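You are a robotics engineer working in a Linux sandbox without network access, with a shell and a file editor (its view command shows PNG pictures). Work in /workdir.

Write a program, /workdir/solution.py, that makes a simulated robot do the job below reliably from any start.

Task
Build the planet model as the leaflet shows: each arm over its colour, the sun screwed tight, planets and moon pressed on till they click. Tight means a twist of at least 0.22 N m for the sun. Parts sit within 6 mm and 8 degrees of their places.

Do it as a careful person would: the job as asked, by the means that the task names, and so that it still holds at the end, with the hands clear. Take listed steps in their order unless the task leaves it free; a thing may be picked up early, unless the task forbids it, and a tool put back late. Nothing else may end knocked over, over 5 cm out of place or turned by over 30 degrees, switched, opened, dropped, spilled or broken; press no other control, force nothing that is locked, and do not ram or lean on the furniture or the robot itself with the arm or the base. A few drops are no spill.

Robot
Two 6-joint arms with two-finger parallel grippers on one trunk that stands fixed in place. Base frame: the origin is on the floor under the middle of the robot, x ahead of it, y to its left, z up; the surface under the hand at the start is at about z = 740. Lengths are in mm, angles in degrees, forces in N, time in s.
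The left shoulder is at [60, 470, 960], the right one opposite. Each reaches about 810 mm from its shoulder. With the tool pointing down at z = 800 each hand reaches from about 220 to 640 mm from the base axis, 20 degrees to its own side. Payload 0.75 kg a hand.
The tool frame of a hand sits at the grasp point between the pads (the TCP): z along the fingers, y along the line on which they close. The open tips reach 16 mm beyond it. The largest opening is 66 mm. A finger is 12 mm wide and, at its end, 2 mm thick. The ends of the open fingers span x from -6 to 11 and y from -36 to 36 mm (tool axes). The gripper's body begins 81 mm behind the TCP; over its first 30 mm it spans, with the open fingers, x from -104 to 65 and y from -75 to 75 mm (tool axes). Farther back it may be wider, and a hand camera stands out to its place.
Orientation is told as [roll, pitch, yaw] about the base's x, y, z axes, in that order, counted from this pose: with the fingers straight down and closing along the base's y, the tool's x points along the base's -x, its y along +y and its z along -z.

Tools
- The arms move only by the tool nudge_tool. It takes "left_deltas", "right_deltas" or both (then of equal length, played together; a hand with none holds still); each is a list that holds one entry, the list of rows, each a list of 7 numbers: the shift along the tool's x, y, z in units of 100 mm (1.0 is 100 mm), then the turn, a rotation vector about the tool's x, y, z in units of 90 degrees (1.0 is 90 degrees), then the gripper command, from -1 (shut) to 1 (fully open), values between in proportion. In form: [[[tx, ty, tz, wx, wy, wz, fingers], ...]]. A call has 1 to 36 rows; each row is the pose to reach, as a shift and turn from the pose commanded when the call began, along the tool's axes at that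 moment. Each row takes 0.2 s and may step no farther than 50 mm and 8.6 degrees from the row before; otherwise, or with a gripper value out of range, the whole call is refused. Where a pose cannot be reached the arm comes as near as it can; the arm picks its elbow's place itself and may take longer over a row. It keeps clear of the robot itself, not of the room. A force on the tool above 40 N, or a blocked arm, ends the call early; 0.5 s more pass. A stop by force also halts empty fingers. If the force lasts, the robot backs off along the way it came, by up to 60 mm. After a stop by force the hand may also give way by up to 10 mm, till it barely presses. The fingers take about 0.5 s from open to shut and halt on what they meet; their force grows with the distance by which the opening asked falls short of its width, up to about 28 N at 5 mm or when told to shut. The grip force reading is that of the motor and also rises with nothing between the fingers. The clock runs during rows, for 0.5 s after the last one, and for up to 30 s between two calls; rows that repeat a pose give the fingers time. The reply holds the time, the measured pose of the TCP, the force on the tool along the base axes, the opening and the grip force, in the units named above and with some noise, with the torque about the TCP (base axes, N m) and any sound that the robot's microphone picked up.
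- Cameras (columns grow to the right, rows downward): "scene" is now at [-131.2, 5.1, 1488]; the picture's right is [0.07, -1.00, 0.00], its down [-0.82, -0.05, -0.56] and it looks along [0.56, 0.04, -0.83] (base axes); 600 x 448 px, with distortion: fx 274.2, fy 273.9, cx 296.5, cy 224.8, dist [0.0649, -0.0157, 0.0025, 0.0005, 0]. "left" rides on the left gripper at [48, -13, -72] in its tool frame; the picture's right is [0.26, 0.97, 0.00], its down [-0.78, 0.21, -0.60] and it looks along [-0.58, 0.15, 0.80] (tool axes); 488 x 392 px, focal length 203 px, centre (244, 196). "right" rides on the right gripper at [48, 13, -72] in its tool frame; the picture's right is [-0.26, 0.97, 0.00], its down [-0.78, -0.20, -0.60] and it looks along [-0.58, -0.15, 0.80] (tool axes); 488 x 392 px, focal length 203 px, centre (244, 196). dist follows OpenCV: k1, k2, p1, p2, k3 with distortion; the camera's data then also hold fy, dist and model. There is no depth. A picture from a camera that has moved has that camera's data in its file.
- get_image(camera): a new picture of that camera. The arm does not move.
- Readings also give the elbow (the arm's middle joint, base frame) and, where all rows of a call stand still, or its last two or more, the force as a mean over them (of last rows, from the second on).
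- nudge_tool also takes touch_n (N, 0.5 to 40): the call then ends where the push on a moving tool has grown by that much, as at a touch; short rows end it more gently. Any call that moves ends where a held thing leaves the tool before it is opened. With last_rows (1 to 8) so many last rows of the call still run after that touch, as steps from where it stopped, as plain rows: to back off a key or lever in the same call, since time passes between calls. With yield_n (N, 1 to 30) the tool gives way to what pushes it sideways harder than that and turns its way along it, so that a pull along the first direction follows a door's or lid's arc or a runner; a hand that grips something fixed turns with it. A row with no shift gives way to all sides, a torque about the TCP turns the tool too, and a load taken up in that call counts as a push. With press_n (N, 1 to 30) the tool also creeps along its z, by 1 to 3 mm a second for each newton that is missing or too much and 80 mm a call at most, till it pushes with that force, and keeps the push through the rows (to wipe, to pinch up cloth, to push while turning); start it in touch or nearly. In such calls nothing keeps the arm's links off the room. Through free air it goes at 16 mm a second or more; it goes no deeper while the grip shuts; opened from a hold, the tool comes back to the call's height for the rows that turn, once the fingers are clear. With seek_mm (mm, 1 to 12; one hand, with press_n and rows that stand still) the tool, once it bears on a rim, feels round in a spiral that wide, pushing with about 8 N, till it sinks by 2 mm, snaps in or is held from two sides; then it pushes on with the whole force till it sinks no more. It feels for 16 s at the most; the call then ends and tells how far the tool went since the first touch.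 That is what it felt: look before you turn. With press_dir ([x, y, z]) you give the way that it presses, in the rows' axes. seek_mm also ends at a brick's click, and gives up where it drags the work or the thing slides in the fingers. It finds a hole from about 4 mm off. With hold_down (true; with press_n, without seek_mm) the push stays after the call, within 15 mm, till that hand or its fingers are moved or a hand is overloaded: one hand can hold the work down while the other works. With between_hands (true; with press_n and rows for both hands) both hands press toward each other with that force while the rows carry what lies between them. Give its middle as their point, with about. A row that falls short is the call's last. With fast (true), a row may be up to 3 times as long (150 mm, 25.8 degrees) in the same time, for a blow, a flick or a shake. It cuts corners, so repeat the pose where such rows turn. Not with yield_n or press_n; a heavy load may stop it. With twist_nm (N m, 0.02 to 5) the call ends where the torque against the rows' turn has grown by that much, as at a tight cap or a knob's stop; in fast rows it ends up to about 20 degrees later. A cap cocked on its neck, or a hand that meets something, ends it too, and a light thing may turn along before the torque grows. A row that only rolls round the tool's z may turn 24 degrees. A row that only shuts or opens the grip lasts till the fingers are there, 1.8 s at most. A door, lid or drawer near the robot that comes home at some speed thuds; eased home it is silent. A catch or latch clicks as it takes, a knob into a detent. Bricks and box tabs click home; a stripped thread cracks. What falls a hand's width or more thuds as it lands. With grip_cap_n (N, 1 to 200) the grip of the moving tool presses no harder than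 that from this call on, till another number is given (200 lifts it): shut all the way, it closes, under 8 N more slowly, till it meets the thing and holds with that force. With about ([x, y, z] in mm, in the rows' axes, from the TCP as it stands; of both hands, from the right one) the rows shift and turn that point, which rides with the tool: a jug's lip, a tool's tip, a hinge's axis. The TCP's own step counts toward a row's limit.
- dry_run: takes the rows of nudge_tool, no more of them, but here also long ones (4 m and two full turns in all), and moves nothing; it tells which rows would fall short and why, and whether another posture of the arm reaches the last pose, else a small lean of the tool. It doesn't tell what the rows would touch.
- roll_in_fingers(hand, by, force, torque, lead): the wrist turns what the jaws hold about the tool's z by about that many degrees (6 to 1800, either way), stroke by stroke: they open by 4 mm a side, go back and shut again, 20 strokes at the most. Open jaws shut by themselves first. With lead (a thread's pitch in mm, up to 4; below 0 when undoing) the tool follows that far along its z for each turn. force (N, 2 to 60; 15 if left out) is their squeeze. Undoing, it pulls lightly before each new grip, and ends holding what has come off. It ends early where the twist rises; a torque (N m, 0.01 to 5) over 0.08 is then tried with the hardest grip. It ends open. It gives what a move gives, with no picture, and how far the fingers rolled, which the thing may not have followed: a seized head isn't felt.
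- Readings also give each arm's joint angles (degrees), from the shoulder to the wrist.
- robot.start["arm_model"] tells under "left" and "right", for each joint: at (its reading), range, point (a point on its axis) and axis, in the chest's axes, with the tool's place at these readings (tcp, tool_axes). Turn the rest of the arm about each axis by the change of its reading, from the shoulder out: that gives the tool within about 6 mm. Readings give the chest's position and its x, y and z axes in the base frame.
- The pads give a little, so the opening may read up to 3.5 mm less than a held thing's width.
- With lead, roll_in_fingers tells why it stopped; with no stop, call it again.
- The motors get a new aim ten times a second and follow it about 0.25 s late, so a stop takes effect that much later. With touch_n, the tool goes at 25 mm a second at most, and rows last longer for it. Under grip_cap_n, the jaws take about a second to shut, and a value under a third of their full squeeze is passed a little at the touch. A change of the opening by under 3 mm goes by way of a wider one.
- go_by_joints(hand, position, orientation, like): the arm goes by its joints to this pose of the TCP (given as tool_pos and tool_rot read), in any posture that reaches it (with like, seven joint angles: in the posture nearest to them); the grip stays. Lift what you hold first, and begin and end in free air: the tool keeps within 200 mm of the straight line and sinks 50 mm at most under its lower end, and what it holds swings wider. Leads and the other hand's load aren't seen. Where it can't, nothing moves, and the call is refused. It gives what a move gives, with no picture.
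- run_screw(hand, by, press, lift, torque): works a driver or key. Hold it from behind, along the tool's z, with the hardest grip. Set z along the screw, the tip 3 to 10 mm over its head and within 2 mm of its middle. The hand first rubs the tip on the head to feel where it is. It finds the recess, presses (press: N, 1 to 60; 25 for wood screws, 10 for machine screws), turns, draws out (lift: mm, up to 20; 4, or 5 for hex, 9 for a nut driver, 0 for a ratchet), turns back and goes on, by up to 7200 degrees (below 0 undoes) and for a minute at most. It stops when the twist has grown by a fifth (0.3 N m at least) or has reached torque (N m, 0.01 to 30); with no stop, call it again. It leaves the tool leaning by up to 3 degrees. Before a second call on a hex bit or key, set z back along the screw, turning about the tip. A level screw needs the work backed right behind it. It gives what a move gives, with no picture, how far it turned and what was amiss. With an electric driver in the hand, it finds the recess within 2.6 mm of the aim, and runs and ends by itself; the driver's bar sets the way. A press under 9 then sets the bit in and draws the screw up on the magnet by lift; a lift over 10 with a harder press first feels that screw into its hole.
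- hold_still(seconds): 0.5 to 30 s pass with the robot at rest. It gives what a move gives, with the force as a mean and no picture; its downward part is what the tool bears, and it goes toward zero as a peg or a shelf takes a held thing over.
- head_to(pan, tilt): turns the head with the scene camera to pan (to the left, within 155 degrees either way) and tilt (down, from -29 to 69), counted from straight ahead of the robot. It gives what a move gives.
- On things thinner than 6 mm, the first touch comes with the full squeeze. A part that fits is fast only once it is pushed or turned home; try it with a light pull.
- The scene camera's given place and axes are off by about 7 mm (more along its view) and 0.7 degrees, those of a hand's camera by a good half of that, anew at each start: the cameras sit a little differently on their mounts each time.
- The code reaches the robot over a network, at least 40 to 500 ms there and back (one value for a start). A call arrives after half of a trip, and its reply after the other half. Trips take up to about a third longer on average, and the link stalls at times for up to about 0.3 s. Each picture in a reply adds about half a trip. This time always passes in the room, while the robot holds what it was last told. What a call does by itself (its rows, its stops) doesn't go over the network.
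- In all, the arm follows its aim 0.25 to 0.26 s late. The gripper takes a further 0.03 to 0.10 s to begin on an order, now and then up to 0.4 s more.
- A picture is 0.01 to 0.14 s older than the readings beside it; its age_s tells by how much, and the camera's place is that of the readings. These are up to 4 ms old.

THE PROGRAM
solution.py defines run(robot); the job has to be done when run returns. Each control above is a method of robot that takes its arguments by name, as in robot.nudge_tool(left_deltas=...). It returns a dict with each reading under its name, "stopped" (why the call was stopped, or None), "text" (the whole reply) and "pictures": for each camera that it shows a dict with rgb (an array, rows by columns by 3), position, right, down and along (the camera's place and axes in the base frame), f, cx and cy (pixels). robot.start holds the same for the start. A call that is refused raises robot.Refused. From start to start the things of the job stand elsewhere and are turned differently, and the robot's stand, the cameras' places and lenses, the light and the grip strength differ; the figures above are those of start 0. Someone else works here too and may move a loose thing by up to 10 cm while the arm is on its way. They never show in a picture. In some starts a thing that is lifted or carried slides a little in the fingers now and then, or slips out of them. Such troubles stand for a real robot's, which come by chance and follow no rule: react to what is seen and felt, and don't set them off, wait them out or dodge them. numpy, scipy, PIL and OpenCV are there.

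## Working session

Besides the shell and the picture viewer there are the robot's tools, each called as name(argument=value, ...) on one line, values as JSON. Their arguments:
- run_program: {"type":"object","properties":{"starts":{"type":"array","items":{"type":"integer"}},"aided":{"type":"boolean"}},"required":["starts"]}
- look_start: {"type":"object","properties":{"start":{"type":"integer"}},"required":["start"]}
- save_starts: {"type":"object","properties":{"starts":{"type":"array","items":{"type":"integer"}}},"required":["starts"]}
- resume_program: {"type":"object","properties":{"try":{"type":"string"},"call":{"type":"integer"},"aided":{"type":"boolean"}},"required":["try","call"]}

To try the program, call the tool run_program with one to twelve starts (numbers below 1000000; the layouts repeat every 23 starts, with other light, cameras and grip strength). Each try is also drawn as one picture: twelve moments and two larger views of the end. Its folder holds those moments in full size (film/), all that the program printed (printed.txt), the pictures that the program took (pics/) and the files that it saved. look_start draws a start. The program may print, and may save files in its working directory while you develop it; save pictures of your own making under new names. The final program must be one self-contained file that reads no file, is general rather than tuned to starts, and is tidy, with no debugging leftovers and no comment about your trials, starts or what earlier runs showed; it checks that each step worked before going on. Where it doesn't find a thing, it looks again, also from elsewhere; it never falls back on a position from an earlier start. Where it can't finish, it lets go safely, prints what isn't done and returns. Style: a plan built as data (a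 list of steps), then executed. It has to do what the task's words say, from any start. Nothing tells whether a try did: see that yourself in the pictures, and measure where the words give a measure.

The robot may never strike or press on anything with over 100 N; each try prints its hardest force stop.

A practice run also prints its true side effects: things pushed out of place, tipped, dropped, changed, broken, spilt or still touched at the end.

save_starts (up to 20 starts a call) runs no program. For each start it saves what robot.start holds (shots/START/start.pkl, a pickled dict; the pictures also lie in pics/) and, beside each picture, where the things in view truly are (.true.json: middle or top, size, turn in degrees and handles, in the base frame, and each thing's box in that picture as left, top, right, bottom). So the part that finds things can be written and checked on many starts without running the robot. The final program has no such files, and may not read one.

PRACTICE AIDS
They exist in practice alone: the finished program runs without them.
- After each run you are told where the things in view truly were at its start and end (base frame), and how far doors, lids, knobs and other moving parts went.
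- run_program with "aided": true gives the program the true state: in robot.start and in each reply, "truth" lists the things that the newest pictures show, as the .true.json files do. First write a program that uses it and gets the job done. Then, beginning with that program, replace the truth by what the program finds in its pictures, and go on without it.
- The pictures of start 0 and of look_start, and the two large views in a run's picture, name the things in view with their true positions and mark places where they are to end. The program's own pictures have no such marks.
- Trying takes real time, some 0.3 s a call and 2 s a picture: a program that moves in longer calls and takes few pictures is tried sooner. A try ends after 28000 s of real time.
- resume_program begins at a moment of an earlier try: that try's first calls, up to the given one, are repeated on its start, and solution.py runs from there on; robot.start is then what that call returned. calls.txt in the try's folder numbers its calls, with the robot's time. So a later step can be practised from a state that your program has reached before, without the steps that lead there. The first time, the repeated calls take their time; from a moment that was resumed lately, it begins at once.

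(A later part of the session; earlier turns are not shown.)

```bash
cd /workdir; cat src/10_geometry.py src/20_arm.py
```

```text
"""Builds the planet model from its parts, in the order of the leaflet.

Both arms calibrate themselves on the star dial, survey the table and slide the
dial to where they reach it from above.  Every part is then looked at, picked
up, brought to its place, felt home and checked.  Lengths are in mm.
"""
from copy import copy
from dataclasses import dataclass, field, replace
from functools import cached_property
from itertools import islice, product

import cv2
import numpy as np
from scipy.optimize import least_squares
from scipy.spatial import ConvexHull
from scipy.spatial.distance import cdist
from scipy.spatial.transform import Rotation

rad, deg, norm = np.radians, np.degrees, np.linalg.norm
EX, EY, EZ = np.eye(3)


class Trouble(Exception):
    """A step did not go as it should."""


# ----------------------------------------------------------------- geometry

def rot_y(a):
    c, s = np.cos(a), np.sin(a)
    return np.array([[c, 0, s], [0, 1, 0], [-s, 0, c]])


def rot_z(a):
    c, s = np.cos(a), np.sin(a)
    return np.array([[c, -s, 0], [s, c, 0], [0, 0, 1]])


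def turn(vector):
    """Rotation matrix of a rotation vector."""
    return cv2.Rodrigues(np.asarray(vector, float))[0]


def turn_vector(matrix):
    return Rotation.from_matrix(matrix).as_rotvec()


def unit(v):
    return v / np.maximum(norm(v, axis=-1, keepdims=True), 1e-9)


def bearing(v):
    return np.arctan2(v[1], v[0])


def wrap(a):
    return (a + np.pi) % (2 * np.pi) - np.pi


def aligning(a, b):
    """The shortest rotation that takes the direction a to b."""
    axis = np.cross(a, b)
    return turn(unit(axis) * np.arctan2(norm(axis), np.dot(a, b)))


class Pose:
    """A rigid placement: position p and rotation R."""

    def __init__(self, p=(0, 0, 0), R=np.eye(3)):
        self.p, self.R = np.array(p, float), R

    def __matmul__(self, other):
        return Pose(self.p + self.R @ other.p, self.R @ other.R)

    def __call__(self, points):
        return np.asarray(points, float) @ self.R.T + self.p

    def __add__(self, shift):
        return Pose(self.p + shift, self.R)

    def __sub__(self, shift):
        return Pose(self.p - shift, self.R)

    def carry(self, balls):
        """Places balls given as rows of x, y, z and radius."""
        balls = np.array(balls, float)
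        return np.c_[self(balls[:, :3]), balls[:, 3]]

    def inverse(self):
        return Pose(-self.R.T @ self.p, self.R.T)

    @property
    def yaw(self):
        return bearing(self.R[:, 0])

    @property
    def tilt(self):
        return np.arccos(np.clip(self.R[2, 2], -1, 1))


FINGERS_DOWN = np.diag([-1., 1, -1])


def leaning(azimuth, lean):
    """Tool rotation with a level closing line; the fingers point toward azimuth by lean."""
    return rot_z(azimuth) @ rot_y(-lean) @ FINGERS_DOWN


# --------------------------------------------------------------- kinematics
# Joints: waist, shoulder, elbow, forearm roll, wrist pitch, tool roll.

SHOULDER = {'left': (60, 470, 960), 'right': (60, -470, 960)}
UPPER_ARM, FOREARM, HAND = np.array([60., 0, 300]), 300., 199.7
WRIST_REACH, WRIST_LIMIT = 592., 600.
JOINT_LOW, JOINT_HIGH = rad([[-120, -80, 20, -165, 14, -168], [120, 68.5, 165, 165, 121, 168]])
JOINT_SCALE = np.array([550., 550, 420, 200, 200, 130])      # mm of motion for a radian
STIFFNESS = deg([2.7, 4.6, 5.6, .82, 1.8, .18])              # N m for a radian


class Linkage:
    """The kinematics of an arm whose shoulder has the pose base."""

    def __init__(self, base):
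        self.base = base

    def chain(self, q):
        """Tool pose, and a point and the axis of every joint."""
        waist = self.base.R @ rot_z(q[0])
        upper = waist @ rot_y(q[1])
        fore = upper @ rot_y(q[2])
        rolled = fore @ rot_z(q[3])
        pitched = rolled @ rot_y(q[4])
        elbow = self.base.p + upper @ UPPER_ARM
        wrist = elbow + fore[:, 2] * FOREARM
        tool = Pose(wrist + pitched[:, 2] * HAND, pitched @ rot_z(q[5]))
        return (tool, [self.base.p] * 2 + [elbow] + [wrist] * 3,
                [waist[:, 2], waist[:, 1], waist[:, 1], fore[:, 2], rolled[:, 1], pitched[:, 2]])

    def forward(self, q):
        return self.chain(q)[0]

    def jacobian(self, q):
        """Metres and radians of the tool for each radian of a joint."""
        tool, points, axes = self.chain(q)
        return np.vstack([np.cross(axes, tool.p - points).T / 1000, np.transpose(axes)])

    def inverse(self, tool):
        tool = self.base.inverse() @ tool
        w = tool.p - tool.R[:, 2] * HAND
        upper, offset = norm(UPPER_ARM), np.arctan2(UPPER_ARM[0], UPPER_ARM[2])
        bend = np.arccos(np.clip((w @ w - upper ** 2 - FOREARM ** 2) / (2 * upper * FOREARM), -1, 1))
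        shoulder = (np.arctan2(norm(w[:2]), w[2]) - offset
                    - np.arctan2(FOREARM * np.sin(bend), upper + FOREARM * np.cos(bend)))
        m = (rot_z(bearing(w)) @ rot_y(shoulder + bend + offset)).T @ tool.R
        return np.array([bearing(w), shoulder, bend + offset, np.arctan2(m[1, 2], m[0, 2]),
                         np.arccos(np.clip(m[2, 2], -1, 1)), np.arctan2(m[2, 1], -m[2, 0])])

    def stretch(self, tool):
        return norm(tool.p - tool.R[:, 2] * HAND - self.base.p)

    def reach(self, tool, limit=WRIST_LIMIT):
        """The joints for a tool pose, or None if it lies outside the arm's range."""
        if self.stretch(tool) > limit:
            return None
        q = self.inverse(tool)
        return q if np.all(q > JOINT_LOW) and np.all(q < JOINT_HIGH) else None


# ------------------------------------------------------------------ one arm

FULL_OPENING = 66.


def read_tool(reply, side):
    turned = Rotation.from_euler('xyz', reply[side + '_tool_rot'], degrees=True).as_matrix()
    return Pose(reply[side + '_tool_pos'], turned @ FINGERS_DOWN)


def read_camera(picture):
    axes = np.array([picture['right'], picture['down'], picture['along']], float).T
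    return Pose(picture['position'], Rotation.from_matrix(axes).as_matrix())


class Arm(Linkage):
    """Moves one arm in true joint angles, making up for offsets, sag and friction."""

    # How far a joint's command must lead it when it moves down and up its scale.
    LEAD = rad([[-.2, -1.6, -.65, -.4, -.5, -.3], [.2, .7, .3, .35, .4, .3]])
    SETTLED = rad([.03, .04, .05, .07, .07, .25])

    def __init__(self, robot, side):
        super().__init__(Pose(SHOULDER[side]))
        self.nominal = Linkage(self.base)
        self.robot, self.side, self.reply = robot, side, robot.start
        tool = read_tool(robot.start, side)
        self.given_mount = tool.inverse() @ read_camera(robot.start['pictures'][side])
        self.mount = self.given_mount
        self.offset = np.zeros(6)
        self.command = self.nominal.inverse(tool)
        self.opening = FULL_OPENING
        self.lost = False
        self.heard = ''
        self.woods, self.last_view = [], None

    @property
    def q(self):
        return self.nominal.inverse(read_tool(self.reply, self.side)) + self.offset

    @property
    def tool(self):
        return self.forward(self.q)

    @property
    def width(self):
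        return self.reply[self.side + '_gripper_width']

    @property
    def force(self):
        return np.array(self.reply[self.side + '_ft_force'])

    def note(self, reply):
        """Takes in a reply; after an early end the commanded pose is no longer known."""
        self.reply = reply
        self.heard += reply['text']
        if reply['stopped'] or 'out of reach' in reply['text']:
            self.lost = True
            self.command = self.q - self.offset + self.LEAD.mean(0)
            raise Trouble(f'the {self.side} arm stopped early ({reply["stopped"] or "out of reach"})')

    def resume(self):
        """Makes the commanded pose known again, in free air."""
        self.command = np.clip(self.q - self.offset + self.LEAD[0], JOINT_LOW, JOINT_HIGH)
        goal = self.nominal.forward(self.command)
        angles = Rotation.from_matrix(goal.R @ FINGERS_DOWN).as_euler('xyz', degrees=True)
        self.lost = False
        self.note(self.robot.go_by_joints(hand=self.side, position=goal.p.tolist(),
                                          orientation=angles.tolist()))

    def send(self, commands, hold=0, step=46., **options):
        """Plays commanded joint vectors, split into rows of a permitted size."""
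        rows, last = [], self.command
        for command in commands:
            for n in range(1, 200):
                qs = np.linspace(last, command, n + 1)
                poses = [self.nominal.forward(q) for q in qs]
                if all(norm(a.p - b.p) < step and np.trace(a.R.T @ b.R) > 1 + 2 * np.cos(rad(8.4))
                       for a, b in zip(poses, poses[1:])):
                    break
            rows += list(zip(qs[1:], poses[1:]))
            last = command
        rows += [(last, self.nominal.forward(last))] * hold
        fingers = 2 * self.opening / FULL_OPENING - 1
        while rows:
            origin, deltas = self.nominal.forward(self.command).inverse(), []
            while rows and len(deltas) < 36:
                move = origin @ rows[0][1]
                if deltas and np.trace(move.R) < -.9:
                    break
                deltas.append([*map(float, move.p / 100), *map(float, deg(turn_vector(move.R)) / 90),
                               float(fingers)])
                self.command = rows.pop(0)[0]
            self.note(self.robot.nudge_tool(**{self.side + '_deltas': [deltas]}, **options))

    def follow(self, qs, force=None, **options):
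        """Goes through true joint vectors; force is what the tool is to put on its surroundings."""
        at, command, commands = self.q, self.command, []
        if np.any(abs(command - (at - self.offset) - self.LEAD.mean(0)) > self.LEAD[1] - self.LEAD[0]):
            command = np.clip(command, *(at - self.offset + self.LEAD))
        for q in qs:
            moves = abs(q - at) > self.SETTLED
            command = np.where(moves, q - self.offset + np.where(q > at, *self.LEAD[::-1]), command)
            at = np.where(moves, q, at)
            commands.append(command + self.give(q, force))
        self.send(commands, **options)

    def give(self, q, force):
        """How far the joints' commands must lead for the tool to push with a force."""
        return 0 if force is None else self.jacobian(q)[:3].T @ force / STIFFNESS

    def glide(self, goal, pace=12., **options):
        """Goes to a tool pose along a straight line, by pace mm a row."""
        start = self.tool
        spin = turn_vector(goal.R @ start.R.T)
        shares = np.linspace(0, 1, 2 + int(max(norm(goal.p - start.p), 150 * norm(spin)) / pace))[1:]
        self.follow([np.clip(self.inverse(Pose(start.p + (goal.p - start.p) * s, turn(spin * s) @ start.R)),
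                             JOINT_LOW - .05, JOINT_HIGH + .02) for s in shares], **options)

    def dip(self, goal, heights, push=0.):
        """Comes straight down to a pose through these heights above it, then pushes down.

        Every joint runs one way from the start, so that its friction is the same each time.
        """
        q = self.inverse(goal)
        shifts, above = self.jacobian(q)[:3], self.inverse(goal + EZ * heights[0]) - q
        for joint, angle, others in ((0, rad(.6), [3]), (2, rad(.8) * np.sign(above[2]), [1, 4])):
            above[joint] += angle
            above[others] -= np.linalg.lstsq(shifts[:, others], shifts[:, joint] * angle, rcond=None)[0]
        low = q - self.offset + np.where(above < 0, *self.LEAD[::-1])
        top = q + above - self.offset + np.where(above < 0, *self.LEAD)
        self.send([top, top] + [low + above * h / heights[0] for h in heights[1:]]
                  + [low + self.give(q, -EZ * push * s) for s in (.5, 1) if push], hold=1)
        return self.tool.p - goal.p

    def bearing_down(self, push):
        """The command that leaves the arm where it is, pushing down on what it touches."""
        give = self.give(self.q, -EZ * push)
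        return (self.q - self.offset + self.LEAD.mean(0) + give
                + np.tanh(give / rad(.1)) * (self.LEAD[1] - self.LEAD[0]) / 2)

    def relax(self):
        """Takes away whatever push the command still holds."""
        self.send([self.bearing_down(0)])

    def grip(self, opening, **options):
        self.opening = float(np.clip(opening, 0, FULL_OPENING))
        self.send([], hold=2, **options)

    def view(self):
        picture = self.robot.get_image(camera=self.side)['pictures'][self.side]
        read = self.nominal.inverse(read_camera(picture) @ self.given_mount.inverse())
        self.last_view = View(picture, self, read)
        return self.last_view
```

```bash
cd /workdir; cat src/30_view.py
```

```text
# ----------------------------------------------------------------- pictures

TABLE = 740.
WOOD = np.array([170., 125, 75])


class View:
    """A picture with its camera; colours are scaled so that the table looks alike in all."""

    def __init__(self, picture, arm=None, read=None):
        self.arm, self.read = arm, read
        self.focal = np.array([picture['f'], picture.get('fy', picture['f'])], float)
        self.centre = np.array([picture['cx'], picture['cy']], float)
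        self.dist = picture.get('dist')
        self.pose = read_camera(picture)
        self.width = arm.width if arm else None
        self.locate()
        self.raw = np.asarray(picture['rgb'])
        woods = arm.woods if arm else []
        if len(woods) < 20:
            woods.append(self.wood_colour())
        self.gain = (WOOD / np.median(woods, 0)).astype('f4')

    def colours(self, uv, how=cv2.INTER_LINEAR):
        return sample(self.raw, uv, how) * self.gain

    def riding(self, frame):
        """This view with its camera told in another frame."""
        view = copy(self)
        view.pose = frame.inverse() @ self.pose
        return view

    def shows(self, points):
        uv = self.project(points)
        u, v = np.moveaxis(np.where(self.inside(uv)[..., None], uv, 0).astype(int), -1, 0)
        return (u > 0) & (self.free[v, u] > 0) & ((points - self.pose.p) @ self.pose.R[:, 2] > 15)

    def locate(self):
        if self.arm:
            self.tool = self.arm.forward(self.read + self.arm.offset)
            self.pose = self.tool @ self.arm.mount

    def project(self, points, pose=None):
        pose = pose or self.pose
        local = (points - pose.p) @ pose.R
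        xy = np.clip(local[..., :2] / np.maximum(local[..., 2:], 1), -2, 2)
        if self.dist is not None:
            k1, k2, p1, p2, _ = self.dist
            x, y, r2 = xy[..., :1], xy[..., 1:], np.minimum((xy * xy).sum(-1, keepdims=True), 3)
            xy = xy * (1 + k1 * r2 + k2 * r2 * r2) + np.concatenate(
                [2 * p1 * x * y + p2 * (r2 + 2 * x * x), p1 * (r2 + 2 * y * y) + 2 * p2 * x * y], -1)
        return xy * self.focal + self.centre

    def inside(self, uv, margin=2):
        return np.all((uv >= margin) & (uv < np.array(self.raw.shape[1::-1]) - margin), -1)

    def wood_colour(self):
        uv = self.project(table_grid(230, 760, -600, 600, 8)).reshape(-1, 2)
        u, v = uv[self.inside(uv)].astype(int).T
        seen = self.raw[v, u].astype(float) + 1
        seen = seen[(seen[:, 0] > 1.35 * seen[:, 2]) & (seen[:, 0] > seen[:, 1]) & (seen[:, 0] > 60)]
        return np.median(seen, 0) if len(seen) > 30 else WOOD

    @cached_property
    def free(self):
        """The pixels that the hand's own fingers do not cover."""
        mask = np.ones(self.raw.shape[:2], 'u1')
        for points in finger_points(FINGER[1], self.width) if self.arm else ():
            local = self.arm.mount.inverse()(points)
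            local = local[local[:, 2] > 6]
            outline = cv2.convexHull((local[:, :2] / local[:, 2:] * self.focal + self.centre).astype('i4'))
            cv2.fillConvexPoly(mask, outline, 0)
        return cv2.erode(mask, np.ones((3, 3)), iterations=2)

    def bare_wood(self):
        red, green, blue = np.log(cv2.GaussianBlur(self.raw * self.gain, (0, 0), 1) + 2).transpose(2, 0, 1)
        warm = green - blue
        wood = (warm > .27) & (warm < .95) & (abs(red - green - .6 * warm) < .13) & (green > np.log(35))
        return cv2.morphologyEx(wood.astype('u1'), cv2.MORPH_OPEN, np.ones((5, 5))) > 0


def table_grid(x0, x1, y0, y1, step, z=TABLE):
    x, y = np.meshgrid(np.arange(x0, x1, step), np.arange(y0, y1, step))
    return np.dstack([x, y, np.full(x.shape, z)])


def sample(image, uv, how=cv2.INTER_LINEAR):
    return cv2.remap(image, uv[..., 0].astype('f4'), uv[..., 1].astype('f4'), how)


# ----------------------------------------------------------------- the dial
# Its frame lies in the middle of its face, with x along the green arrow.

FACE = 20.5
ARROWS = ('green', 'yellow', 'red', 'grey', 'orange', 'blue')
ARROW_COLOURS = np.array([[90., 170, 100], [230, 190, 50], [200, 50, 45],
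                          [130, 130, 135], [225, 130, 60], [50, 100, 190]])
FACE_COLOUR = np.array([50., 52, 80])
ARROW_SHAPE = np.array([[81.6, 0, 0], [35.7, 11.25, 0], [45.6, 0, 0], [35.7, -11.25, 0]])


def arrow_edges():
    """Points on the arrows' outlines, with their outward normals and the arrow's number."""
    spans = (np.linspace(.2, .9, 10), np.linspace(.3, .7, 3), np.linspace(.3, .7, 3), np.linspace(.1, .8, 10))
    edges = [(a + (b - a) * s, np.cross(unit(b - a), EZ))
             for a, b, span in zip(ARROW_SHAPE, np.roll(ARROW_SHAPE, -1, 0), spans) for s in span]
    turned = np.concatenate([np.array(edges) @ rot_z(k * np.pi / 3).T for k in range(6)])
    return turned[:, 0], turned[:, 1], np.repeat(np.arange(6), len(edges))


EDGE_POINTS, EDGE_NORMALS, EDGE_ARROW = arrow_edges()


def spot_dial(view, middle, radius, yaws):
    """Rough pose of the dial near a place, by matching its face; and how well it matches."""
    def opponents(rgb):
        return np.dstack([rgb[..., 0] - rgb[..., 2], rgb[..., 1] - rgb[..., 0]])

    corner, size = np.array(middle[:2]) - radius - 100, 2 * radius + 200
    grid = table_grid(corner[0], corner[0] + size, corner[1], corner[1] + size, 2, TABLE + FACE)
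    flat = opponents(view.colours(view.project(grid)))
    best = (-1, None)
    for yaw in yaws:
        face = np.tile(WOOD.astype('f4'), (100, 100, 1))
        cv2.circle(face, (50, 50), 48, FACE_COLOUR.tolist(), -1)
        for k, colour in enumerate(ARROW_COLOURS):
            shape = (ARROW_SHAPE @ rot_z(yaw + k * np.pi / 3).T)[:, :2] / 2 + 50
            cv2.fillPoly(face, [(shape * 8).astype('i4')], colour.tolist(), shift=3)
        _, score, _, at = cv2.minMaxLoc(cv2.matchTemplate(flat, opponents(face), cv2.TM_CCOEFF_NORMED))
        if score > best[0]:
            best = (score, Pose([*(corner + 100 + 2 * np.array(at)), TABLE + FACE], rot_z(yaw)))
    return best[1], best[0]


def trace_arrows(view, dial, width):
    """Finds the arrows' edges within width pixels of where this dial pose puts them."""
    uv = view.project(dial(EDGE_POINTS))
    along = unit(view.project(dial(EDGE_POINTS + np.cross(EZ, EDGE_NORMALS) * .1)) - uv)
    out = view.project(dial(EDGE_POINTS + EDGE_NORMALS * .1)) - uv
    out = unit(out - along * (out * along).sum(1, keepdims=True))
    steps = np.arange(-width - 1, width + 1.01, .5)
    strip = view.colours(uv[:, None] + out[:, None] * steps[:, None], cv2.INTER_CUBIC)
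    contrast = ARROW_COLOURS[EDGE_ARROW] - FACE_COLOUR
    level = np.einsum('ijk,ik->ij', strip, contrast / (contrast ** 2).sum(1, keepdims=True))
    fall = level[:, :-2] - level[:, 2:]
    fall = fall[:, :-2] / 4 + fall[:, 1:-1] / 2 + fall[:, 2:] / 4
    i, row = np.clip(fall.argmax(1), 1, fall.shape[1] - 2), np.arange(len(uv))
    a, b, c = fall[row, i - 1], fall[row, i], fall[row, i + 1]
    shift = steps[i + 2] + .5 * np.clip(.5 * (a - c) / (a - 2 * b + c - 1e-9), -1, 1)
    found = uv + out * shift[:, None]
    beyond = view.colours((found + 3 * out)[:, None])[:, 0]
    good = (b > .08) & (beyond[:, 2] > beyond[:, 0]) & view.inside(uv, 4)
    return found, out, good


def fit_dial(view, dial, level):
    """Fits the dial to its arrows' edges; returns the pose and how many edge points agree."""
    free = [0, 1, 5] if level else list(range(6))
    for width in (10, 6, 3, 2, 2):
        found, out, good = trace_arrows(view, dial, width)
        if good.sum() < 15:
            return dial, 0

        def moved(x):
            change = np.zeros(6)
            change[free] = x[1:]
            return Pose(dial.p + change[:3], turn(change[3:] / 100) @ dial.R)

        def misfit(x):
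            gaps = ((view.project(moved(x)(EDGE_POINTS)) - found) * out).sum(1)[good] + x[0]
            return np.r_[gaps, 3 * x[0], x[1:] * (.1 if width > 6 else .001)]

        fit = least_squares(misfit, np.zeros(len(free) + 1), loss='cauchy', f_scale=width / 6)
        dial = moved(fit.x)
    return dial, int((abs(fit.fun[:good.sum()]) < .6).sum())


def calibrate(arms, sightings, dials):
    """Fits the arms' joint offsets, camera mounts and bases, and the dial's places, to the sightings.

    A sighting is (view, the dial's pose in the camera, which of the dial's places).
    """
    def unpack(x):
        for arm, y in zip(arms, x[:34].reshape(2, 17)):
            arm.offset = rad(y[:6])
            arm.mount = Pose(arm.given_mount.p + y[6:9], arm.given_mount.R @ turn(rad(y[9:12])))
            arm.base = Pose(arm.nominal.base.p + y[12:15], turn(rad([*y[15:], 0])))
        return [Pose(dial.p + y[:3], rot_z(rad(y[3])) @ dial.R)
                for dial, y in zip(dials, x[34:].reshape(-1, 4))]

    def misfit(x):
        places, gaps = unpack(x), []
        for view, seen, k in sightings:
            view.locate()
            dial = view.pose @ seen
            twist = dial.R @ places[k].R.T
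            gaps += [(dial.p - places[k].p) / .4, deg((twist - twist.T)[[2, 0, 1], [1, 2, 0]] / 2) / .15]
        spread = [3, 2, 2, 4, 2, 3, 8, 8, 8, .6, .6, .6, 2, 2, 2, 1, 1] * 2 + [50, 50, .2, 20] * len(dials)
        return np.concatenate(gaps + [x / spread])

    fit = least_squares(misfit, np.zeros(34 + 4 * len(dials)), loss='soft_l1', f_scale=2)
    gaps = misfit(fit.x)[:6 * len(sightings)]
    return unpack(fit.x), gaps.reshape(-1, 6)
```

```bash
cd /workdir; cat src/40_parts.py src/50_world.py
```

```text
# ---------------------------------------------------------------- the parts

def box(x, y, z):
    return np.array([[a, b, c] for a in x for b in y for c in z], float)


def prism(radius, low, high, sides=20, x=0.):
    a = (np.arange(sides) + .5) * 2 * np.pi / sides
    return np.array([[x + radius * np.cos(t), radius * np.sin(t), z] for t in a for z in (low, high)])


def beads(a, b, radius):
    line = np.linspace(a, b, 2 + int(norm(np.subtract(b, a)) / (1.5 * radius)))
    return np.c_[line, np.full(len(line), radius)]


def bead_ring(radius, z, size, count):
    return np.c_[prism(radius, z, z, count)[::2], np.full(count, size)]


@dataclass(eq=False)
class Part:
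    name: str
    kind: str
    paint: str
    solids: list            # convex point sets that show the paint; a number is a ball's radius
    balls: np.ndarray       # balls that stand for it as an obstacle
    radius: float
    foot: float = 0         # height of its origin when it stands upright
    hole: np.ndarray = None     # the upper rim of its bore
    pins: tuple = ()        # (distance from the hub, height) of an arm's pins
    pose: Pose = None
    fitted: bool = False

    def placed_balls(self, pose=None):
        return (pose or self.pose).carry(self.balls)


HUB_HEIGHT, HUB_FLATS, SOCKET, STUD = 12., 21.6, 8., 7.
BOARD, RING_STAND = 6., 15.
FLANGE_TOP, POST_TOP, STUD_TOP = 8., 90.5, 103.5      # above the dial's face
# The boards' half sizes and their pegs as balls; the ring's stand is in the middle of the second.
BOARDS = (((119, 129), [(-85, y, 8, 4.5) for y in range(-100, 101, 40)] + [(72, 100, 8, 4.5)]),
          ((125, 125), [(x, y, 10, 2) for x in (-75, 0, 75) for y in (-75, 0, 75)]))


def rim(radius, z, sides=20):
    return prism(radius, z, z, sides)[::2]


def arm_part(colour, *pins):
    """Origin under the middle of the hub, x along the bar."""
    end = max(x for x, _ in pins) + 6
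    cuts = np.linspace(10, end, 2 + int(end / 60))
    solids = [prism(12.5, 0, HUB_HEIGHT, 6)] + [box(x, (-5, 5), (0, 4)) for x in zip(cuts, cuts[1:])]
    balls = [bead_ring(6.5, 6, 6, 6), beads((16, 0, 4), (end - 4, 0, 4), 4)]
    balls += [beads((x, 0, 8), (x, 0, height - 4), 4) for x, height in pins]
    return Part(colour + ' arm', 'arm', colour, solids, np.vstack(balls), HUB_FLATS / 2,
                hole=rim(5.9, HUB_HEIGHT, 6), pins=pins)


def ball_part(name, radius, paint=None, kind='planet', stem=(4.5, SOCKET), ledge=0):
    """Origin in the middle of the ball, with the socket or stem below it."""
    foot = radius + stem[1]
    solids = [radius, prism(stem[0], -foot, 0)] + [prism(ledge, -2, 0)] * bool(ledge)
    balls = [[0, 0, 0, radius], [0, 0, stem[0] - foot, stem[0]]]
    balls += list(bead_ring(ledge - 3, -1, 3, 16)) * bool(ledge)
    return Part(name, kind, paint or name.split()[0], solids, np.array(balls, float), radius, foot)


def make_parts():
    parts = [arm_part('yellow', (160, 106)), arm_part('orange', (130, 91)), arm_part('red', (106, 90)),
             arm_part('blue', (85, 76), (111, 80)), arm_part('green', (66, 65)), arm_part('grey', (50, 55)),
             ball_part('sun', 25.3, 'gold', 'sun', (7.5, 16)), ball_part('yellow planet', 17, ledge=20),
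             ball_part('orange planet', 20), ball_part('red planet', 8.5), ball_part('blue planet', 10.5),
             ball_part('green planet', 10), ball_part('grey planet', 7.5), ball_part('white moon', 6.5),
             Part('brass collar', 'collar', 'brass', [prism(11, 0, 14)], bead_ring(4, 7, 7, 6), 11,
                  hole=rim(6.1, 14)),
             Part('planet ring', 'ring', 'cream', [prism(29, 0, 4, 32)], bead_ring(26, 2, 3, 30), 29,
                  hole=rim(17.4, 4, 32))]
    return {part.name: part for part in parts}


# ------------------------------------------------------- room to move about

def convex(corners):
    """Half-spaces and surface points of the hull of some corners."""
    hull = ConvexHull(corners)
    planes = np.unique(hull.equations.round(4), axis=0)
    ends = hull.points[hull.simplices]
    points = [a + (b - a) * s for a, b in zip(ends.reshape(-1, 3), np.roll(ends, 1, 1).reshape(-1, 3))
              for s in np.linspace(0, 1, 2 + int(norm(b - a) / 22))]
    return planes, np.unique(np.round(points, 1), axis=0)


# A finger, with y counted outward from its pad, and the rest of the hand.
FINGER = convex(np.vstack([box((-2.5, 7.5), (0, 2.5), (16.3,)), box((-20, 25), (0, 28), (-35,)),
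                           box((-25, 31), (0, 30), (-52,)), box((-25, 30), (10, 32), (-81,))]))
PAD_MIDDLE = 2.5
HAND_BODY = [convex(b) for b in (box((-32, 24), (-75, 75), (-110, -81)),
                                 np.vstack([box((38, 57), (-25, 25), (-65,)), box((24, 68), (-25, 25), (-100, -82))]),
                                 box((-104, -32), (-30, 30), (-150, -85)),
                                 box((-35, 35), (-35, 35), (-230, -110)))]
BODY_POINTS = np.vstack([points for _, points in HAND_BODY])


def finger_points(points, opening):
    one = points + EY * opening / 2
    return one, one * [1, -1, 1]


def depth_outside(points, planes):
    return (points @ planes[:, :3].T + planes[:, 3]).max(-1)


class Floor:
    """A height map of whatever lies on the table."""

    X0, X1, Y0, Y1, CELL = 100., 1000., -800., 800., 2.5

    def __init__(self):
        self.grid = table_grid(self.X0, self.X1, self.Y0, self.Y1, self.CELL)
        self.height = self.grid[..., 2].copy()

    def cells(self, points):
        cell = np.round((np.asarray(points)[..., :2] - [self.X0, self.Y0]) / self.CELL).astype('i4')
        return np.clip(cell, 0, np.array(self.height.shape[::-1], 'i4') - 1)

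    def __call__(self, points):
        cell = self.cells(points)
        return self.height[cell[..., 1], cell[..., 0]]

    def lay(self, points):
        """Sets the ground under a convex shape to the shape's top."""
        cv2.fillConvexPoly(self.height, cv2.convexHull(self.cells(points)), float(points[:, 2].max()))

    def under(self, other):
        """This ground with another height map on top of it."""
        floor = copy(self)
        floor.height = np.maximum(self.height, other)
        return floor


def clutter_heights(scene, floor, dial):
    """How high the big things about may be: up to where the scene camera sees wood behind them."""
    ground = floor.grid[::4, ::4]
    levels = np.arange(0, 340, 10.)
    uv = scene.project(ground[:, :, None] + levels[:, None] * EZ)
    u, v = np.where(scene.inside(uv)[..., None], uv, 0).astype(int).transpose(3, 0, 1, 2)
    clear = scene.bare_wood()[v, u] & (u > 0)
    heights = np.where(clear.any(-1), levels[clear.argmax(-1)], levels[-1])
    heights[norm(ground[..., :2] - dial.p[:2], axis=-1) < 125] = 0
    heights[ground[..., 0] < 260] = 0
    heights = cv2.morphologyEx(heights, cv2.MORPH_OPEN, np.ones((5, 5)))
    heights = cv2.dilate(cv2.morphologyEx(heights, cv2.MORPH_CLOSE, np.ones((5, 5))), np.ones((2, 2)))
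    return TABLE + cv2.resize(heights, floor.height.shape[::-1], interpolation=cv2.INTER_NEAREST)


class Room:
    """Obstacles as a height map and balls (x, y, z, radius)."""

    def __init__(self, floor, balls):
        self.floor, self.balls = floor, balls

    def hand_gaps(self, tool, opening):
        """Clearance of a hand from the floor and from the balls."""
        points = tool(np.vstack([*finger_points(FINGER[1], opening), BODY_POINTS]))
        low = (points[:, 2] - self.floor(points)).min()
        local = tool.inverse()(self.balls[:, :3])
        near = norm(local + EZ * 90, axis=1) < 190
        if not near.any():
            return low, 50.
        local, radii = local[near], self.balls[near, 3]
        mirrored = np.c_[local[:, 0], abs(local[:, 1]) - opening / 2, local[:, 2]]
        gaps = [depth_outside(mirrored, FINGER[0])] + [depth_outside(local, p) for p, _ in HAND_BODY]
        return low, (np.min(gaps, 0) - radii).min()

    def ball_gaps(self, balls):
        low = (balls[:, 2] - balls[:, 3] - self.floor(balls)).min()
        return low, (cdist(balls[:, :3], self.balls[:, :3]) - balls[:, 3:] - self.balls[:, 3]).min()

    def clearance(self, arm, q, opening, load=None):
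        """Least clearance of hand, forearm and a load given as balls in the tool's frame."""
        tool, points, _ = arm.chain(q)
        balls = np.c_[np.linspace(points[2], points[3], 6), np.full(6, 45.)]
        if load is not None:
            balls = np.vstack([balls, tool.carry(load)])
        return min(*self.hand_gaps(tool, opening), *self.ball_gaps(balls))

    def route(self, arm, start, goal, opening, load=None, margin=22.):
        """Joint vectors from start to goal along the lowest way that passes over everything."""
        ends = [self.clearance(arm, q, opening, load) - 2 for q in (start, goal)]
        best, best_legs = -15, None
        for height in (0, 820, 860, 900, 940, 980, 1030, 1090):
            for pulls in ((0, 0), (.6, .6), (0, .6), (.6, 0)):
                legs = [start, *raised(arm, start, height, pulls[0]), *raised(arm, goal, height, pulls[1])[::-1], goal]
                spare = np.inf
                for q in np.vstack([np.linspace(a, b, 2 + int(abs((b - a) * JOINT_SCALE).max() / 14))
                                    for a, b in zip(legs, legs[1:])]):
                    wanted = min(margin, *(gap + .12 * norm((q - end) * JOINT_SCALE)
                                           for gap, end in zip(ends, (start, goal))))
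                    spare = min(spare, self.clearance(arm, q, opening, load) - wanted)
                    if spare <= best:
                        break
                if spare > best:
                    best, best_legs = spare, legs[1:]
                if best >= 0:
                    return best_legs
        if best_legs is None:
            raise Trouble(f'no free way for the {arm.side} hand')
        return best_legs


def raised(arm, q, height, pull):
    """Joint vectors that lift the tool to a height, drawing it in by pull and as reach demands."""
    tool, steps = arm.forward(q), []
    inward = unit((arm.base.p - tool.p) * [1, 1, 0])
    rise = max(height - tool.p[2], 0)
    for lift in np.linspace(0, rise, 1 + int(np.ceil(rise / 45)))[1:]:
        goal = tool + lift * (EZ + pull * inward)
        wrist = goal.p - goal.R[:, 2] * HAND - arm.base.p
        excess = norm(wrist[:2]) - np.sqrt(max(WRIST_REACH ** 2 - wrist[2] ** 2, 0))
        q = np.clip(arm.inverse(goal + inward * max(excess, 0)), JOINT_LOW, JOINT_HIGH)
        steps.append(q)
    return steps
```

```bash
cd /workdir; cat src/55_sight.py src/60_holds.py
```

```text
# ------------------------------------------------------------ seeing a part
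# A paint is a few clusters of (redness, warmth, brightness): their middles, then their spreads.

PAINTS = {
    'wood': [(.121, .45, 4.8, .024, .05, .22), (.149, .52, 4.4, .023, .06, .35)],
    'yellow': [(-.048, .80, 4.9, .035, .12, .23), (-.114, 1.16, 4.4, .042, .15, .40)],
    'orange': [(.273, .60, 4.7, .034, .10, .23), (.270, .77, 4.5, .033, .08, .30),
               (.317, .94, 4.0, .052, .15, .31)],
    'red': [(.827, .53, 3.9, .132, .12, .34), (.729, .27, 4.5, .150, .06, .24)],
    'blue': [(-.065, -.03, 4.5, .177, .19, .46), (-.198, -.32, 4.4, .080, .06, .31)],
    'green': [(-.387, .44, 4.7, .070, .06, .25), (-.333, .57, 4.2, .160, .09, .31)],
    'grey': [(.096, .26, 4.2, .026, .07, .30), (.058, .12, 4.7, .018, .04, .26)],
    'white': [(.060, .19, 5.1, .017, .04, .24), (.079, .32, 4.5, .026, .06, .25)],
    'cream': [(.041, .35, 5.1, .015, .04, .25)],
    'brass': [(.020, .85, 4.5, .053, .11, .40), (.012, 1.46, 3.6, .055, .20, .23)],
    'gold': [(-.126, 1.46, 4.5, .098, .37, .42), (-.405, 2.32, 4.2, .100, .24, .25)],
    'night': [(.063, -.18, 4.2, .028, .08, .21)],
}
CLUSTERS = np.vstack(list(PAINTS.values()))
CLUSTER_PAINT = np.array([name for name, clusters in PAINTS.items() for _ in clusters])
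LOOK_ALIKE = ({'grey', 'white', 'cream'}, {'yellow', 'brass', 'gold'})


def likeness(rgb, paint):
    """From -1 for what is surely not this paint to 1 for what surely is."""
    traits = np.log(rgb + 6) @ np.array([[1, 0, 1 / 3], [-1.35, 1, 1 / 3], [.35, -1, 1 / 3]], 'f4')
    middles, weights = CLUSTERS[:, :3], 1 / (2.6 * CLUSTERS[:, 3:] ** 2)
    density = (np.concatenate([traits, -traits * traits], -1) @ np.c_[2 * weights * middles, weights].T.astype('f4')
               - ((weights * middles ** 2).sum(1) + np.log(CLUSTERS[:, 3:]).sum(1)).astype('f4'))
    kin = next((group for group in LOOK_ALIKE if paint in group), {paint})
    handicap = np.array([99 if name in kin else 2 * (name != 'wood') for name in CLUSTER_PAINT], 'f4')
    other = np.maximum((density - handicap).max(-1), -1)
    return np.tanh((density[..., CLUSTER_PAINT == paint].max(-1) - other) / 3)


def silhouettes(view, solids, pose):
    """For each solid in front of the camera: the corners of its outline, in space and in the picture."""
    eye, shapes = pose.inverse()(view.pose.p), []
    for solid in solids:
        if np.isscalar(solid):
            near = min(solid / norm(eye), .9)
            solid = rim(solid * np.sqrt(1 - near ** 2), solid * near, 40) @ aligning(EZ, unit(eye)).T
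        local = view.pose.inverse()(pose(solid))
        if local[:, 2].min() > 12:
            uv = local[:, :2] / local[:, 2:] * view.focal + view.centre
            order = cv2.convexHull(uv.astype('f4'), returnPoints=False)[:, 0]
            shapes.append((solid[order], uv[order], local[order, 2]))
    return shapes


def outline(view, part, pose):
    """Visible points of a part's outline: their places on it, outward normals, and which rim its bore."""
    shapes = silhouettes(view, part.solids, pose)
    bored = part.hole is not None and pose.inverse()(view.pose.p)[2] > part.hole[0, 2] + 20
    bores = silhouettes(view, [part.hole], pose) if bored else []
    rows = [np.zeros((0, 6))]
    for k, (corners, uv, depth) in enumerate(shapes + bores):
        sides = np.roll(uv, -1, 0) - uv
        lengths = norm(sides, axis=1)
        ends = np.cumsum(lengths)
        at = np.linspace(0, ends[-1], int(np.clip(ends[-1] / 2.5, 8, 70)), endpoint=False)
        i = np.minimum(np.searchsorted(ends, at, 'right'), len(uv) - 1)
        j, share = (i + 1) % len(uv), 1 - (ends[i] - at) / np.maximum(lengths[i], 1e-6)
        spots = uv[i] + sides[i] * share[:, None]
        share = share * depth[i] / (share * depth[i] + (1 - share) * depth[j])
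        points = corners[i] + (corners[j] - corners[i]) * share[:, None]
        keep, bore = view.shows(pose(points)), k >= len(shapes)
        for other in shapes[:k] + shapes[k + 1:] if not bore else []:
            normals = unit(np.roll(other[1], -1, 0) - other[1])[:, ::-1] * [1, -1]
            keep &= ((spots[:, None] - other[1]) * normals).sum(2).max(1) > 1.5
        normals = unit(sides[i])[:, ::-1] * ([-1, 1] if bore else [1, -1])
        rows.append(np.c_[points, normals, np.full(len(at), bore)][keep])
    rows = np.vstack(rows)
    return rows[:, :3], rows[:, 3:5], rows[:, 5] > 0


def trace_part(view, part, pose, reach):
    """Looks for the part's edge within reach (mm) of its outline: points, normals, offsets, success."""
    points, normals, bore = outline(view, part, pose)
    if not len(points):
        return points, normals, np.zeros(0), bore
    width = np.clip(round(reach * view.focal[0] / norm(pose.p - view.pose.p)), 2, 14)
    steps, row = np.arange(-width - 3, width + 3.01, .5), np.arange(len(points))[:, None]
    lines = view.project(pose(points))[:, None] + normals[:, None] * steps[:, None]
    strip = sum(view.colours(lines + normals[:, None, ::-1] * [k, -k]) for k in (-.8, 0, .8)) / 3
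    level = np.where(bore[:, None], 3 * np.log(strip.sum(2) + 20), likeness(strip, part.paint))
    level[sample(view.free, lines, cv2.INTER_NEAREST) == 0] = np.nan
    step = sum(level[:, 6 - k:-6 - k] - level[:, 6 + k:len(steps) - 6 + k] for k in (2, 4, 6)) / 3
    step = np.nan_to_num(step) * (1 - .3 * (steps[6:-6] / width) ** 2)
    window = step.argmax(1)[:, None] + np.arange(3, 10)
    sharp = (norm(strip[row, window + 1] - strip[row, window - 1], axis=2) + 1e-3) ** 4
    return points, normals, (sharp * steps[window]).sum(1) / sharp.sum(1), step.max(1) > .6


OUTLINE_BIAS = .4       # pixels by which a whole outline may seem wider or narrower than it is


def refit(part, pose, views, spread, reaches=(7, 4, 2, 1.2)):
    """Fits a part's pose to its outline; spread tells how far it may shift (mm) and turn (degrees).

    Returns the pose and the share of its visible outline that agrees with the pictures.
    """
    scale, start = np.r_[spread[:3], rad(spread[3:])], pose
    x, agreement = np.zeros(6), 0

    def placed(x):
        return Pose(start.p + (x * scale)[:3], turn((x * scale)[3:]) @ start.R)

    for reach in reaches:
        slopes, gaps, count = [], [], 12
        for view in views:
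            points, normals, offsets, good = trace_part(view, part, pose, reach)
            here = view.project(pose(points[good]))
            slopes.append(np.transpose([((view.project(placed(x + d / 100)(points[good])) - here)
                                         * normals[good]).sum(1) * 100 for d in np.eye(6)]))
            gaps.append(offsets[good])
            count += len(points)
        if sum(map(len, gaps)) < 8:
            return start, 0
        gaps, change = np.concatenate(gaps), np.zeros(7)
        slopes = np.c_[np.vstack(slopes), np.full(len(gaps), OUTLINE_BIAS)]
        for size in np.geomspace(2 * reach, .5 + reach / 6, 6):
            weighted = slopes.T / (1 + ((gaps - slopes @ change) / size) ** 2) ** 2 * 40 / (40 + len(gaps))
            change = np.linalg.solve(weighted @ slopes + np.eye(7), weighted @ gaps - np.r_[x, 0])
        x = x + change[:6]
        pose, agreement = placed(x), (abs(gaps - slopes @ change) < 1.1).sum() / count
    return pose, agreement


WORK_AREA = (220, 880, -660, 660)


def best_views(views, part, pose, count=4):
    """The views that show the most of a part, from nearest."""
    points = pose(np.vstack([part.balls[part.balls[:, 2] < 8, :3], rim(part.radius, 0, 8)]))
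    merits = np.array([view.shows(points).mean() ** 2 / norm(pose.p - view.pose.p) for view in views])
    return [views[i] for i in np.argsort(-merits)[:count] if merits[i] > .45 * merits.max() > 0]


def overhead(views, grid, measure):
    """The mean of measure(view, pixels) over a level grid, the nearer views counting more."""
    total, weights = np.zeros(grid.shape[:2], 'f4'), np.full(grid.shape[:2], .03, 'f4')
    for view in views:
        coarse = grid[::8, ::8]
        rows, columns = np.nonzero(view.shows(coarse) & (norm(coarse - view.pose.p, axis=2) < 460))
        if len(rows):
            patch = np.s_[8 * rows.min():8 * rows.max() + 8, 8 * columns.min():8 * columns.max() + 8]
            distance = norm(grid[patch] - view.pose.p, axis=2)
            weight = view.shows(grid[patch]) * (view.pose.p[2] - grid[0, 0, 2]) * 200 ** 2 / distance ** 3
            total[patch] += weight * measure(view, view.project(grid[patch]))
            weights[patch] += weight
    return total / weights


def best_matches(evidence, grid, stencils, count):
    """The best places and yaws for some stencils, given as (yaw, picture) and centred on the origin."""
    scores = np.array([cv2.filter2D(evidence, -1, stencil, borderType=cv2.BORDER_CONSTANT)
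                       for _, stencil in stencils])
    score, found = scores.max(0), []
    for _ in range(count):
        at = np.unravel_index(score.argmax(), score.shape)
        found.append(Pose(grid[at], rot_z(stencils[scores[(..., *at)].argmax()][0])))
        score[norm(grid - grid[at], axis=2) < 14] = -9
    return found


def footprint(part, yaw):
    """A stencil of 2 mm cells: plus on the part as seen from above, minus on a band about it."""
    shapes = [rim(part.radius, 0)] if part.foot else [solid @ rot_z(yaw).T for solid in part.solids]
    half = int(max(norm(shape[:, :2], axis=1).max() for shape in shapes) / 2) + 12
    inside = np.zeros((2 * half + 1,) * 2, 'u1')
    for shape in shapes:
        cv2.fillConvexPoly(inside, cv2.convexHull(np.round(shape[:, :2] / 2 + half).astype('i4')), 1)
    away = 2 * cv2.distanceTransform(1 - inside, cv2.DIST_L2, 5)
    band = (away > 2 + part.radius / 4) & (away < 7 + part.radius / 2)
    if part.kind == 'ring':
        cv2.circle(inside, (half, half), 8, 0, -1)
    return (inside / inside.sum() - band / band.sum()).astype('f4')


def guesses(part, views, area, taken):
    """Likely poses of a part in an area of the table, away from the balls that are taken."""
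    height = {'arm': 7, 'collar': 11, 'ring': 17}.get(part.kind, part.foot)
    grid = table_grid(*area, 2, TABLE + height)
    evidence = overhead(views, grid, lambda view, uv: likeness(view.colours(uv), part.paint) + 1)
    for x, y, _, radius in taken:
        at = np.round((np.array([x, y]) - grid[0, 0, :2]) / 2).astype(int)
        cv2.circle(evidence, at.tolist(), int(radius / 2 + 2), 0, -1)
    yaws = rad(np.arange(0, 360, 4)) if part.kind == 'arm' else [0]
    found = best_matches(evidence, grid, [(yaw, footprint(part, yaw)) for yaw in yaws], 4)
    return [pose - EZ * {'arm': 4, 'collar': 8, 'ring': 2}.get(part.kind, 0) for pose in found]


def painted(view, part, pose):
    """How much of a ball's paint shows where its socket and ledge would stick out, in pixels."""
    mask = np.zeros(view.free.shape, 'u1')
    for solids, value in ((part.solids[1:], 1), (part.solids[:1], 0)):
        for _, uv, _ in silhouettes(view, solids, pose):
            cv2.fillConvexPoly(mask, (uv * 8).astype('i4'), value, shift=3)
    return likeness(view.raw[(mask & view.free) > 0] * view.gain, part.paint).sum()


def lying_pose(part, centre, views):
    """The pose on its side in which a ball shows the most socket, and how much more than upright."""
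    poses = [Pose(centre, rot_z(yaw) @ rot_y(tilt)) for yaw in rad(np.arange(0, 360, 10))
             for tilt in rad((58, 72, 86))]
    scores = [sum(painted(view, part, pose) for view in views) for pose in [Pose(centre)] + poses]
    return poses[np.argmax(scores[1:])], max(scores[1:]) - scores[0]


def examine(part, guess, views, ground, rise=5.):
    """Fits a part that rests on the ground, about rise off a guess; returns its pose and how well it fits."""
    def judged(pose, merit):
        floors = ground(pose.p + rim(part.radius / 2, 0, 8))
        above = pose.p[2] - (part.radius if part.foot and pose.tilt > 0 else part.foot)
        amiss = max(floors.min() - above, above - floors.max(), 0) - 2
        return pose, merit - np.clip(.03 * amiss, 0, .3)

    views, shift = best_views(views, part, guess), [10, 10, rise]
    if not views:
        return guess, 0
    turning = [0, 0, 8 * (part.kind == 'arm')]
    fits = [judged(*refit(part, guess, views, shift + turning, (9, 6, 4, 2, 1.2)))]
    if part.foot and fits[0][1] > .1:
        lying, gain = lying_pose(part, fits[0][0].p, views)
        lying, merit = judged(*refit(part, lying, views, shift + [15] * 3, (5, 3, 2, 1.2)))
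        fits += [(lying, merit + .03 * np.tanh(gain / 20 - 1))] * int(lying.tilt > rad(40))
    return max(fits, key=lambda fit: fit[1])


def find_boards(views):
    """The poses of the two parts boards, by their rims and their paler wood."""
    def ridges(view, uv):
        light = np.log(view.colours(uv).sum(2) + 20)
        return np.minimum(abs(cv2.GaussianBlur(light, (0, 0), .7) - cv2.GaussianBlur(light, (0, 0), 2.5)), .06)

    grid, poses = table_grid(*WORK_AREA, 2, TABLE + BOARD), []
    evidence, cells = overhead(views, grid, ridges), table_grid(-160, 161, -160, 161, 2, 0)
    for (size, _), side in zip(BOARDS, (1, -1)):
        stencils = []
        for yaw in rad(np.arange(-10, 10.1)):
            out = (abs(cells @ rot_z(yaw))[..., :2] - size).max(2)
            edge, beside = abs(out + 2) < 5, (abs(out + 2) > 8) & (abs(out + 2) < 16)
            stencils.append((yaw, (edge / edge.sum() - beside / beside.sum()).astype('f4')))
        poses += best_matches(evidence * (side * grid[..., 1] > 0), grid, stencils, 1)
    return [pose - EZ * BOARD for pose in poses]


def board_ground(poses):
    ground = Floor()
    for pose, ((x, y), _) in zip(poses, BOARDS):
        ground.lay(pose(box((-x, x), (-y, y), (BOARD,))))
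    ground.lay(poses[1](rim(16, RING_STAND)))
    return ground


# ------------------------------------------------------ ways to hold a part

TIP = 16.3
SPINS = [Pose(R=rot_z(a)) for a in rad(np.arange(0, 360, 15))]


@dataclass
class Hold:
    """The tool's pose in a part's frame, the width that it grips and its opening on the way in."""
    tool: Pose
    width: float
    opening: float
    cost: float = 0

    def spun(self, spin):
        return replace(self, tool=spin @ self.tool)


def hold_at(point, azimuth, lean, overlap, width, play, cost, middle=PAD_MIDDLE):
    R = leaning(azimuth, lean)
    return Hold(Pose(point - R @ [middle, 0, TIP - overlap], R), width, min(width + play, FULL_OPENING), cost)


def holds(part, for_fitting, tight):
    """Groups of holds; those of a group differ only by a spin that leaves the part's shape as it is.

    Tight holds are shallower and open less, for parts in narrow places.
    """
    groups, play = [], 9 if tight else 14
    for lean in rad(np.arange(0, 76, 3.75 if tight else 7.5)):
        cost, overlap = (lean / .7) ** 2, max((5 - 5 * np.sin(lean)) / np.cos(lean), 1.5)
        if part.kind == 'arm':
            azimuths = (30, 150, -30, -150) + (90, -90) * (tight and not for_fitting)
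            groups += [[hold_at(EZ * (8 + 3 * tight), azimuth, lean, overlap, HUB_FLATS, play, cost)]
                       for azimuth in rad(azimuths)]
            continue
        if part.kind == 'collar':
            hold = hold_at(EZ * (9 + 3 * tight), 0, lean, overlap + 1, 22, play, cost)
        elif part.kind == 'ring':
            hold = hold_at(EZ * 2, 0, lean, 5, 58, play, cost)
        elif part.kind == 'sun':
            if for_fitting and lean > 0:
                continue
            hold = hold_at(np.zeros(3), 0, lean, 9, 50, play + 2, cost, 0 if for_fitting else PAD_MIDDLE)
        else:
            overlap = min(8, part.radius - 2) * (.5 if tight else .75 if part.pose.tilt > .3 else 1)
            width = 2 * max(part.radius, *(solid[:, 0].max() for solid in part.solids[1:]))
            hold = hold_at(np.zeros(3), 0, lean, overlap, width, play, ((lean - .5) / .5) ** 2)
        groups.append([hold.spun(spin) for spin in SPINS])
        if tight and not for_fitting and part.pose.tilt > .3:
            level = [other.spun(Pose(R=part.pose.R.T)) for other in groups[-1]]
            groups += [[other] for other in level if abs(other.tool.R[2, 1]) < .75]
    return groups


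def effort(arm, room, tool, opening, rises=(0, 12, 30, 60)):
    """How awkward it is to come down to a tool pose; infinite where the arm cannot."""
    qs = [arm.reach(tool)]
    if qs[0] is None:
        return np.inf
    floor, things = room.hand_gaps(tool, opening)
    for rise in rises[1:]:
        if min(floor, things - 1) < .5 or arm.reach(tool + EZ * rise) is None:
            return np.inf
        things = min(things, room.hand_gaps(tool + EZ * rise, opening)[1])
    low = min(floor, (tool(BODY_POINTS)[:, 2] - room.floor(tool(BODY_POINTS))).min() / 4)
    q = qs[0]
    return (np.inf if min(low, things - 1) < .5 else
            6 / things + .7 / low + (q[3] / 1.1) ** 2 + (.4 / q[4]) ** 4 + (q[5] / 2.4) ** 4
            + max(arm.stretch(tool) - WRIST_REACH, 0) / 2)


def cheapest(options):
    return min(options, key=lambda option: option[0], default=(np.inf,))


def plan_transfer(arms, room, part, targets, for_fitting, tight):
    """The best (cost, arm, hold, target) to take a part from where it is to one of some (cost, pose)."""
    plans = []
    for arm in arms:
        for group in holds(part, for_fitting, tight):
            cost, hold = cheapest((effort(arm, room, part.pose @ hold.tool, hold.opening), hold) for hold in group)
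            if cost < np.inf:
                spins = SPINS if len(group) > 1 else SPINS[:1]
                more, target = cheapest((price + effort(arm, room, pose @ spin @ hold.tool, hold.width + 8),
                                         pose @ spin) for price, pose in targets(arm) for spin in spins)
                plans.append((cost + more + hold.cost, arm, hold, target))
    return cheapest(plans)
```

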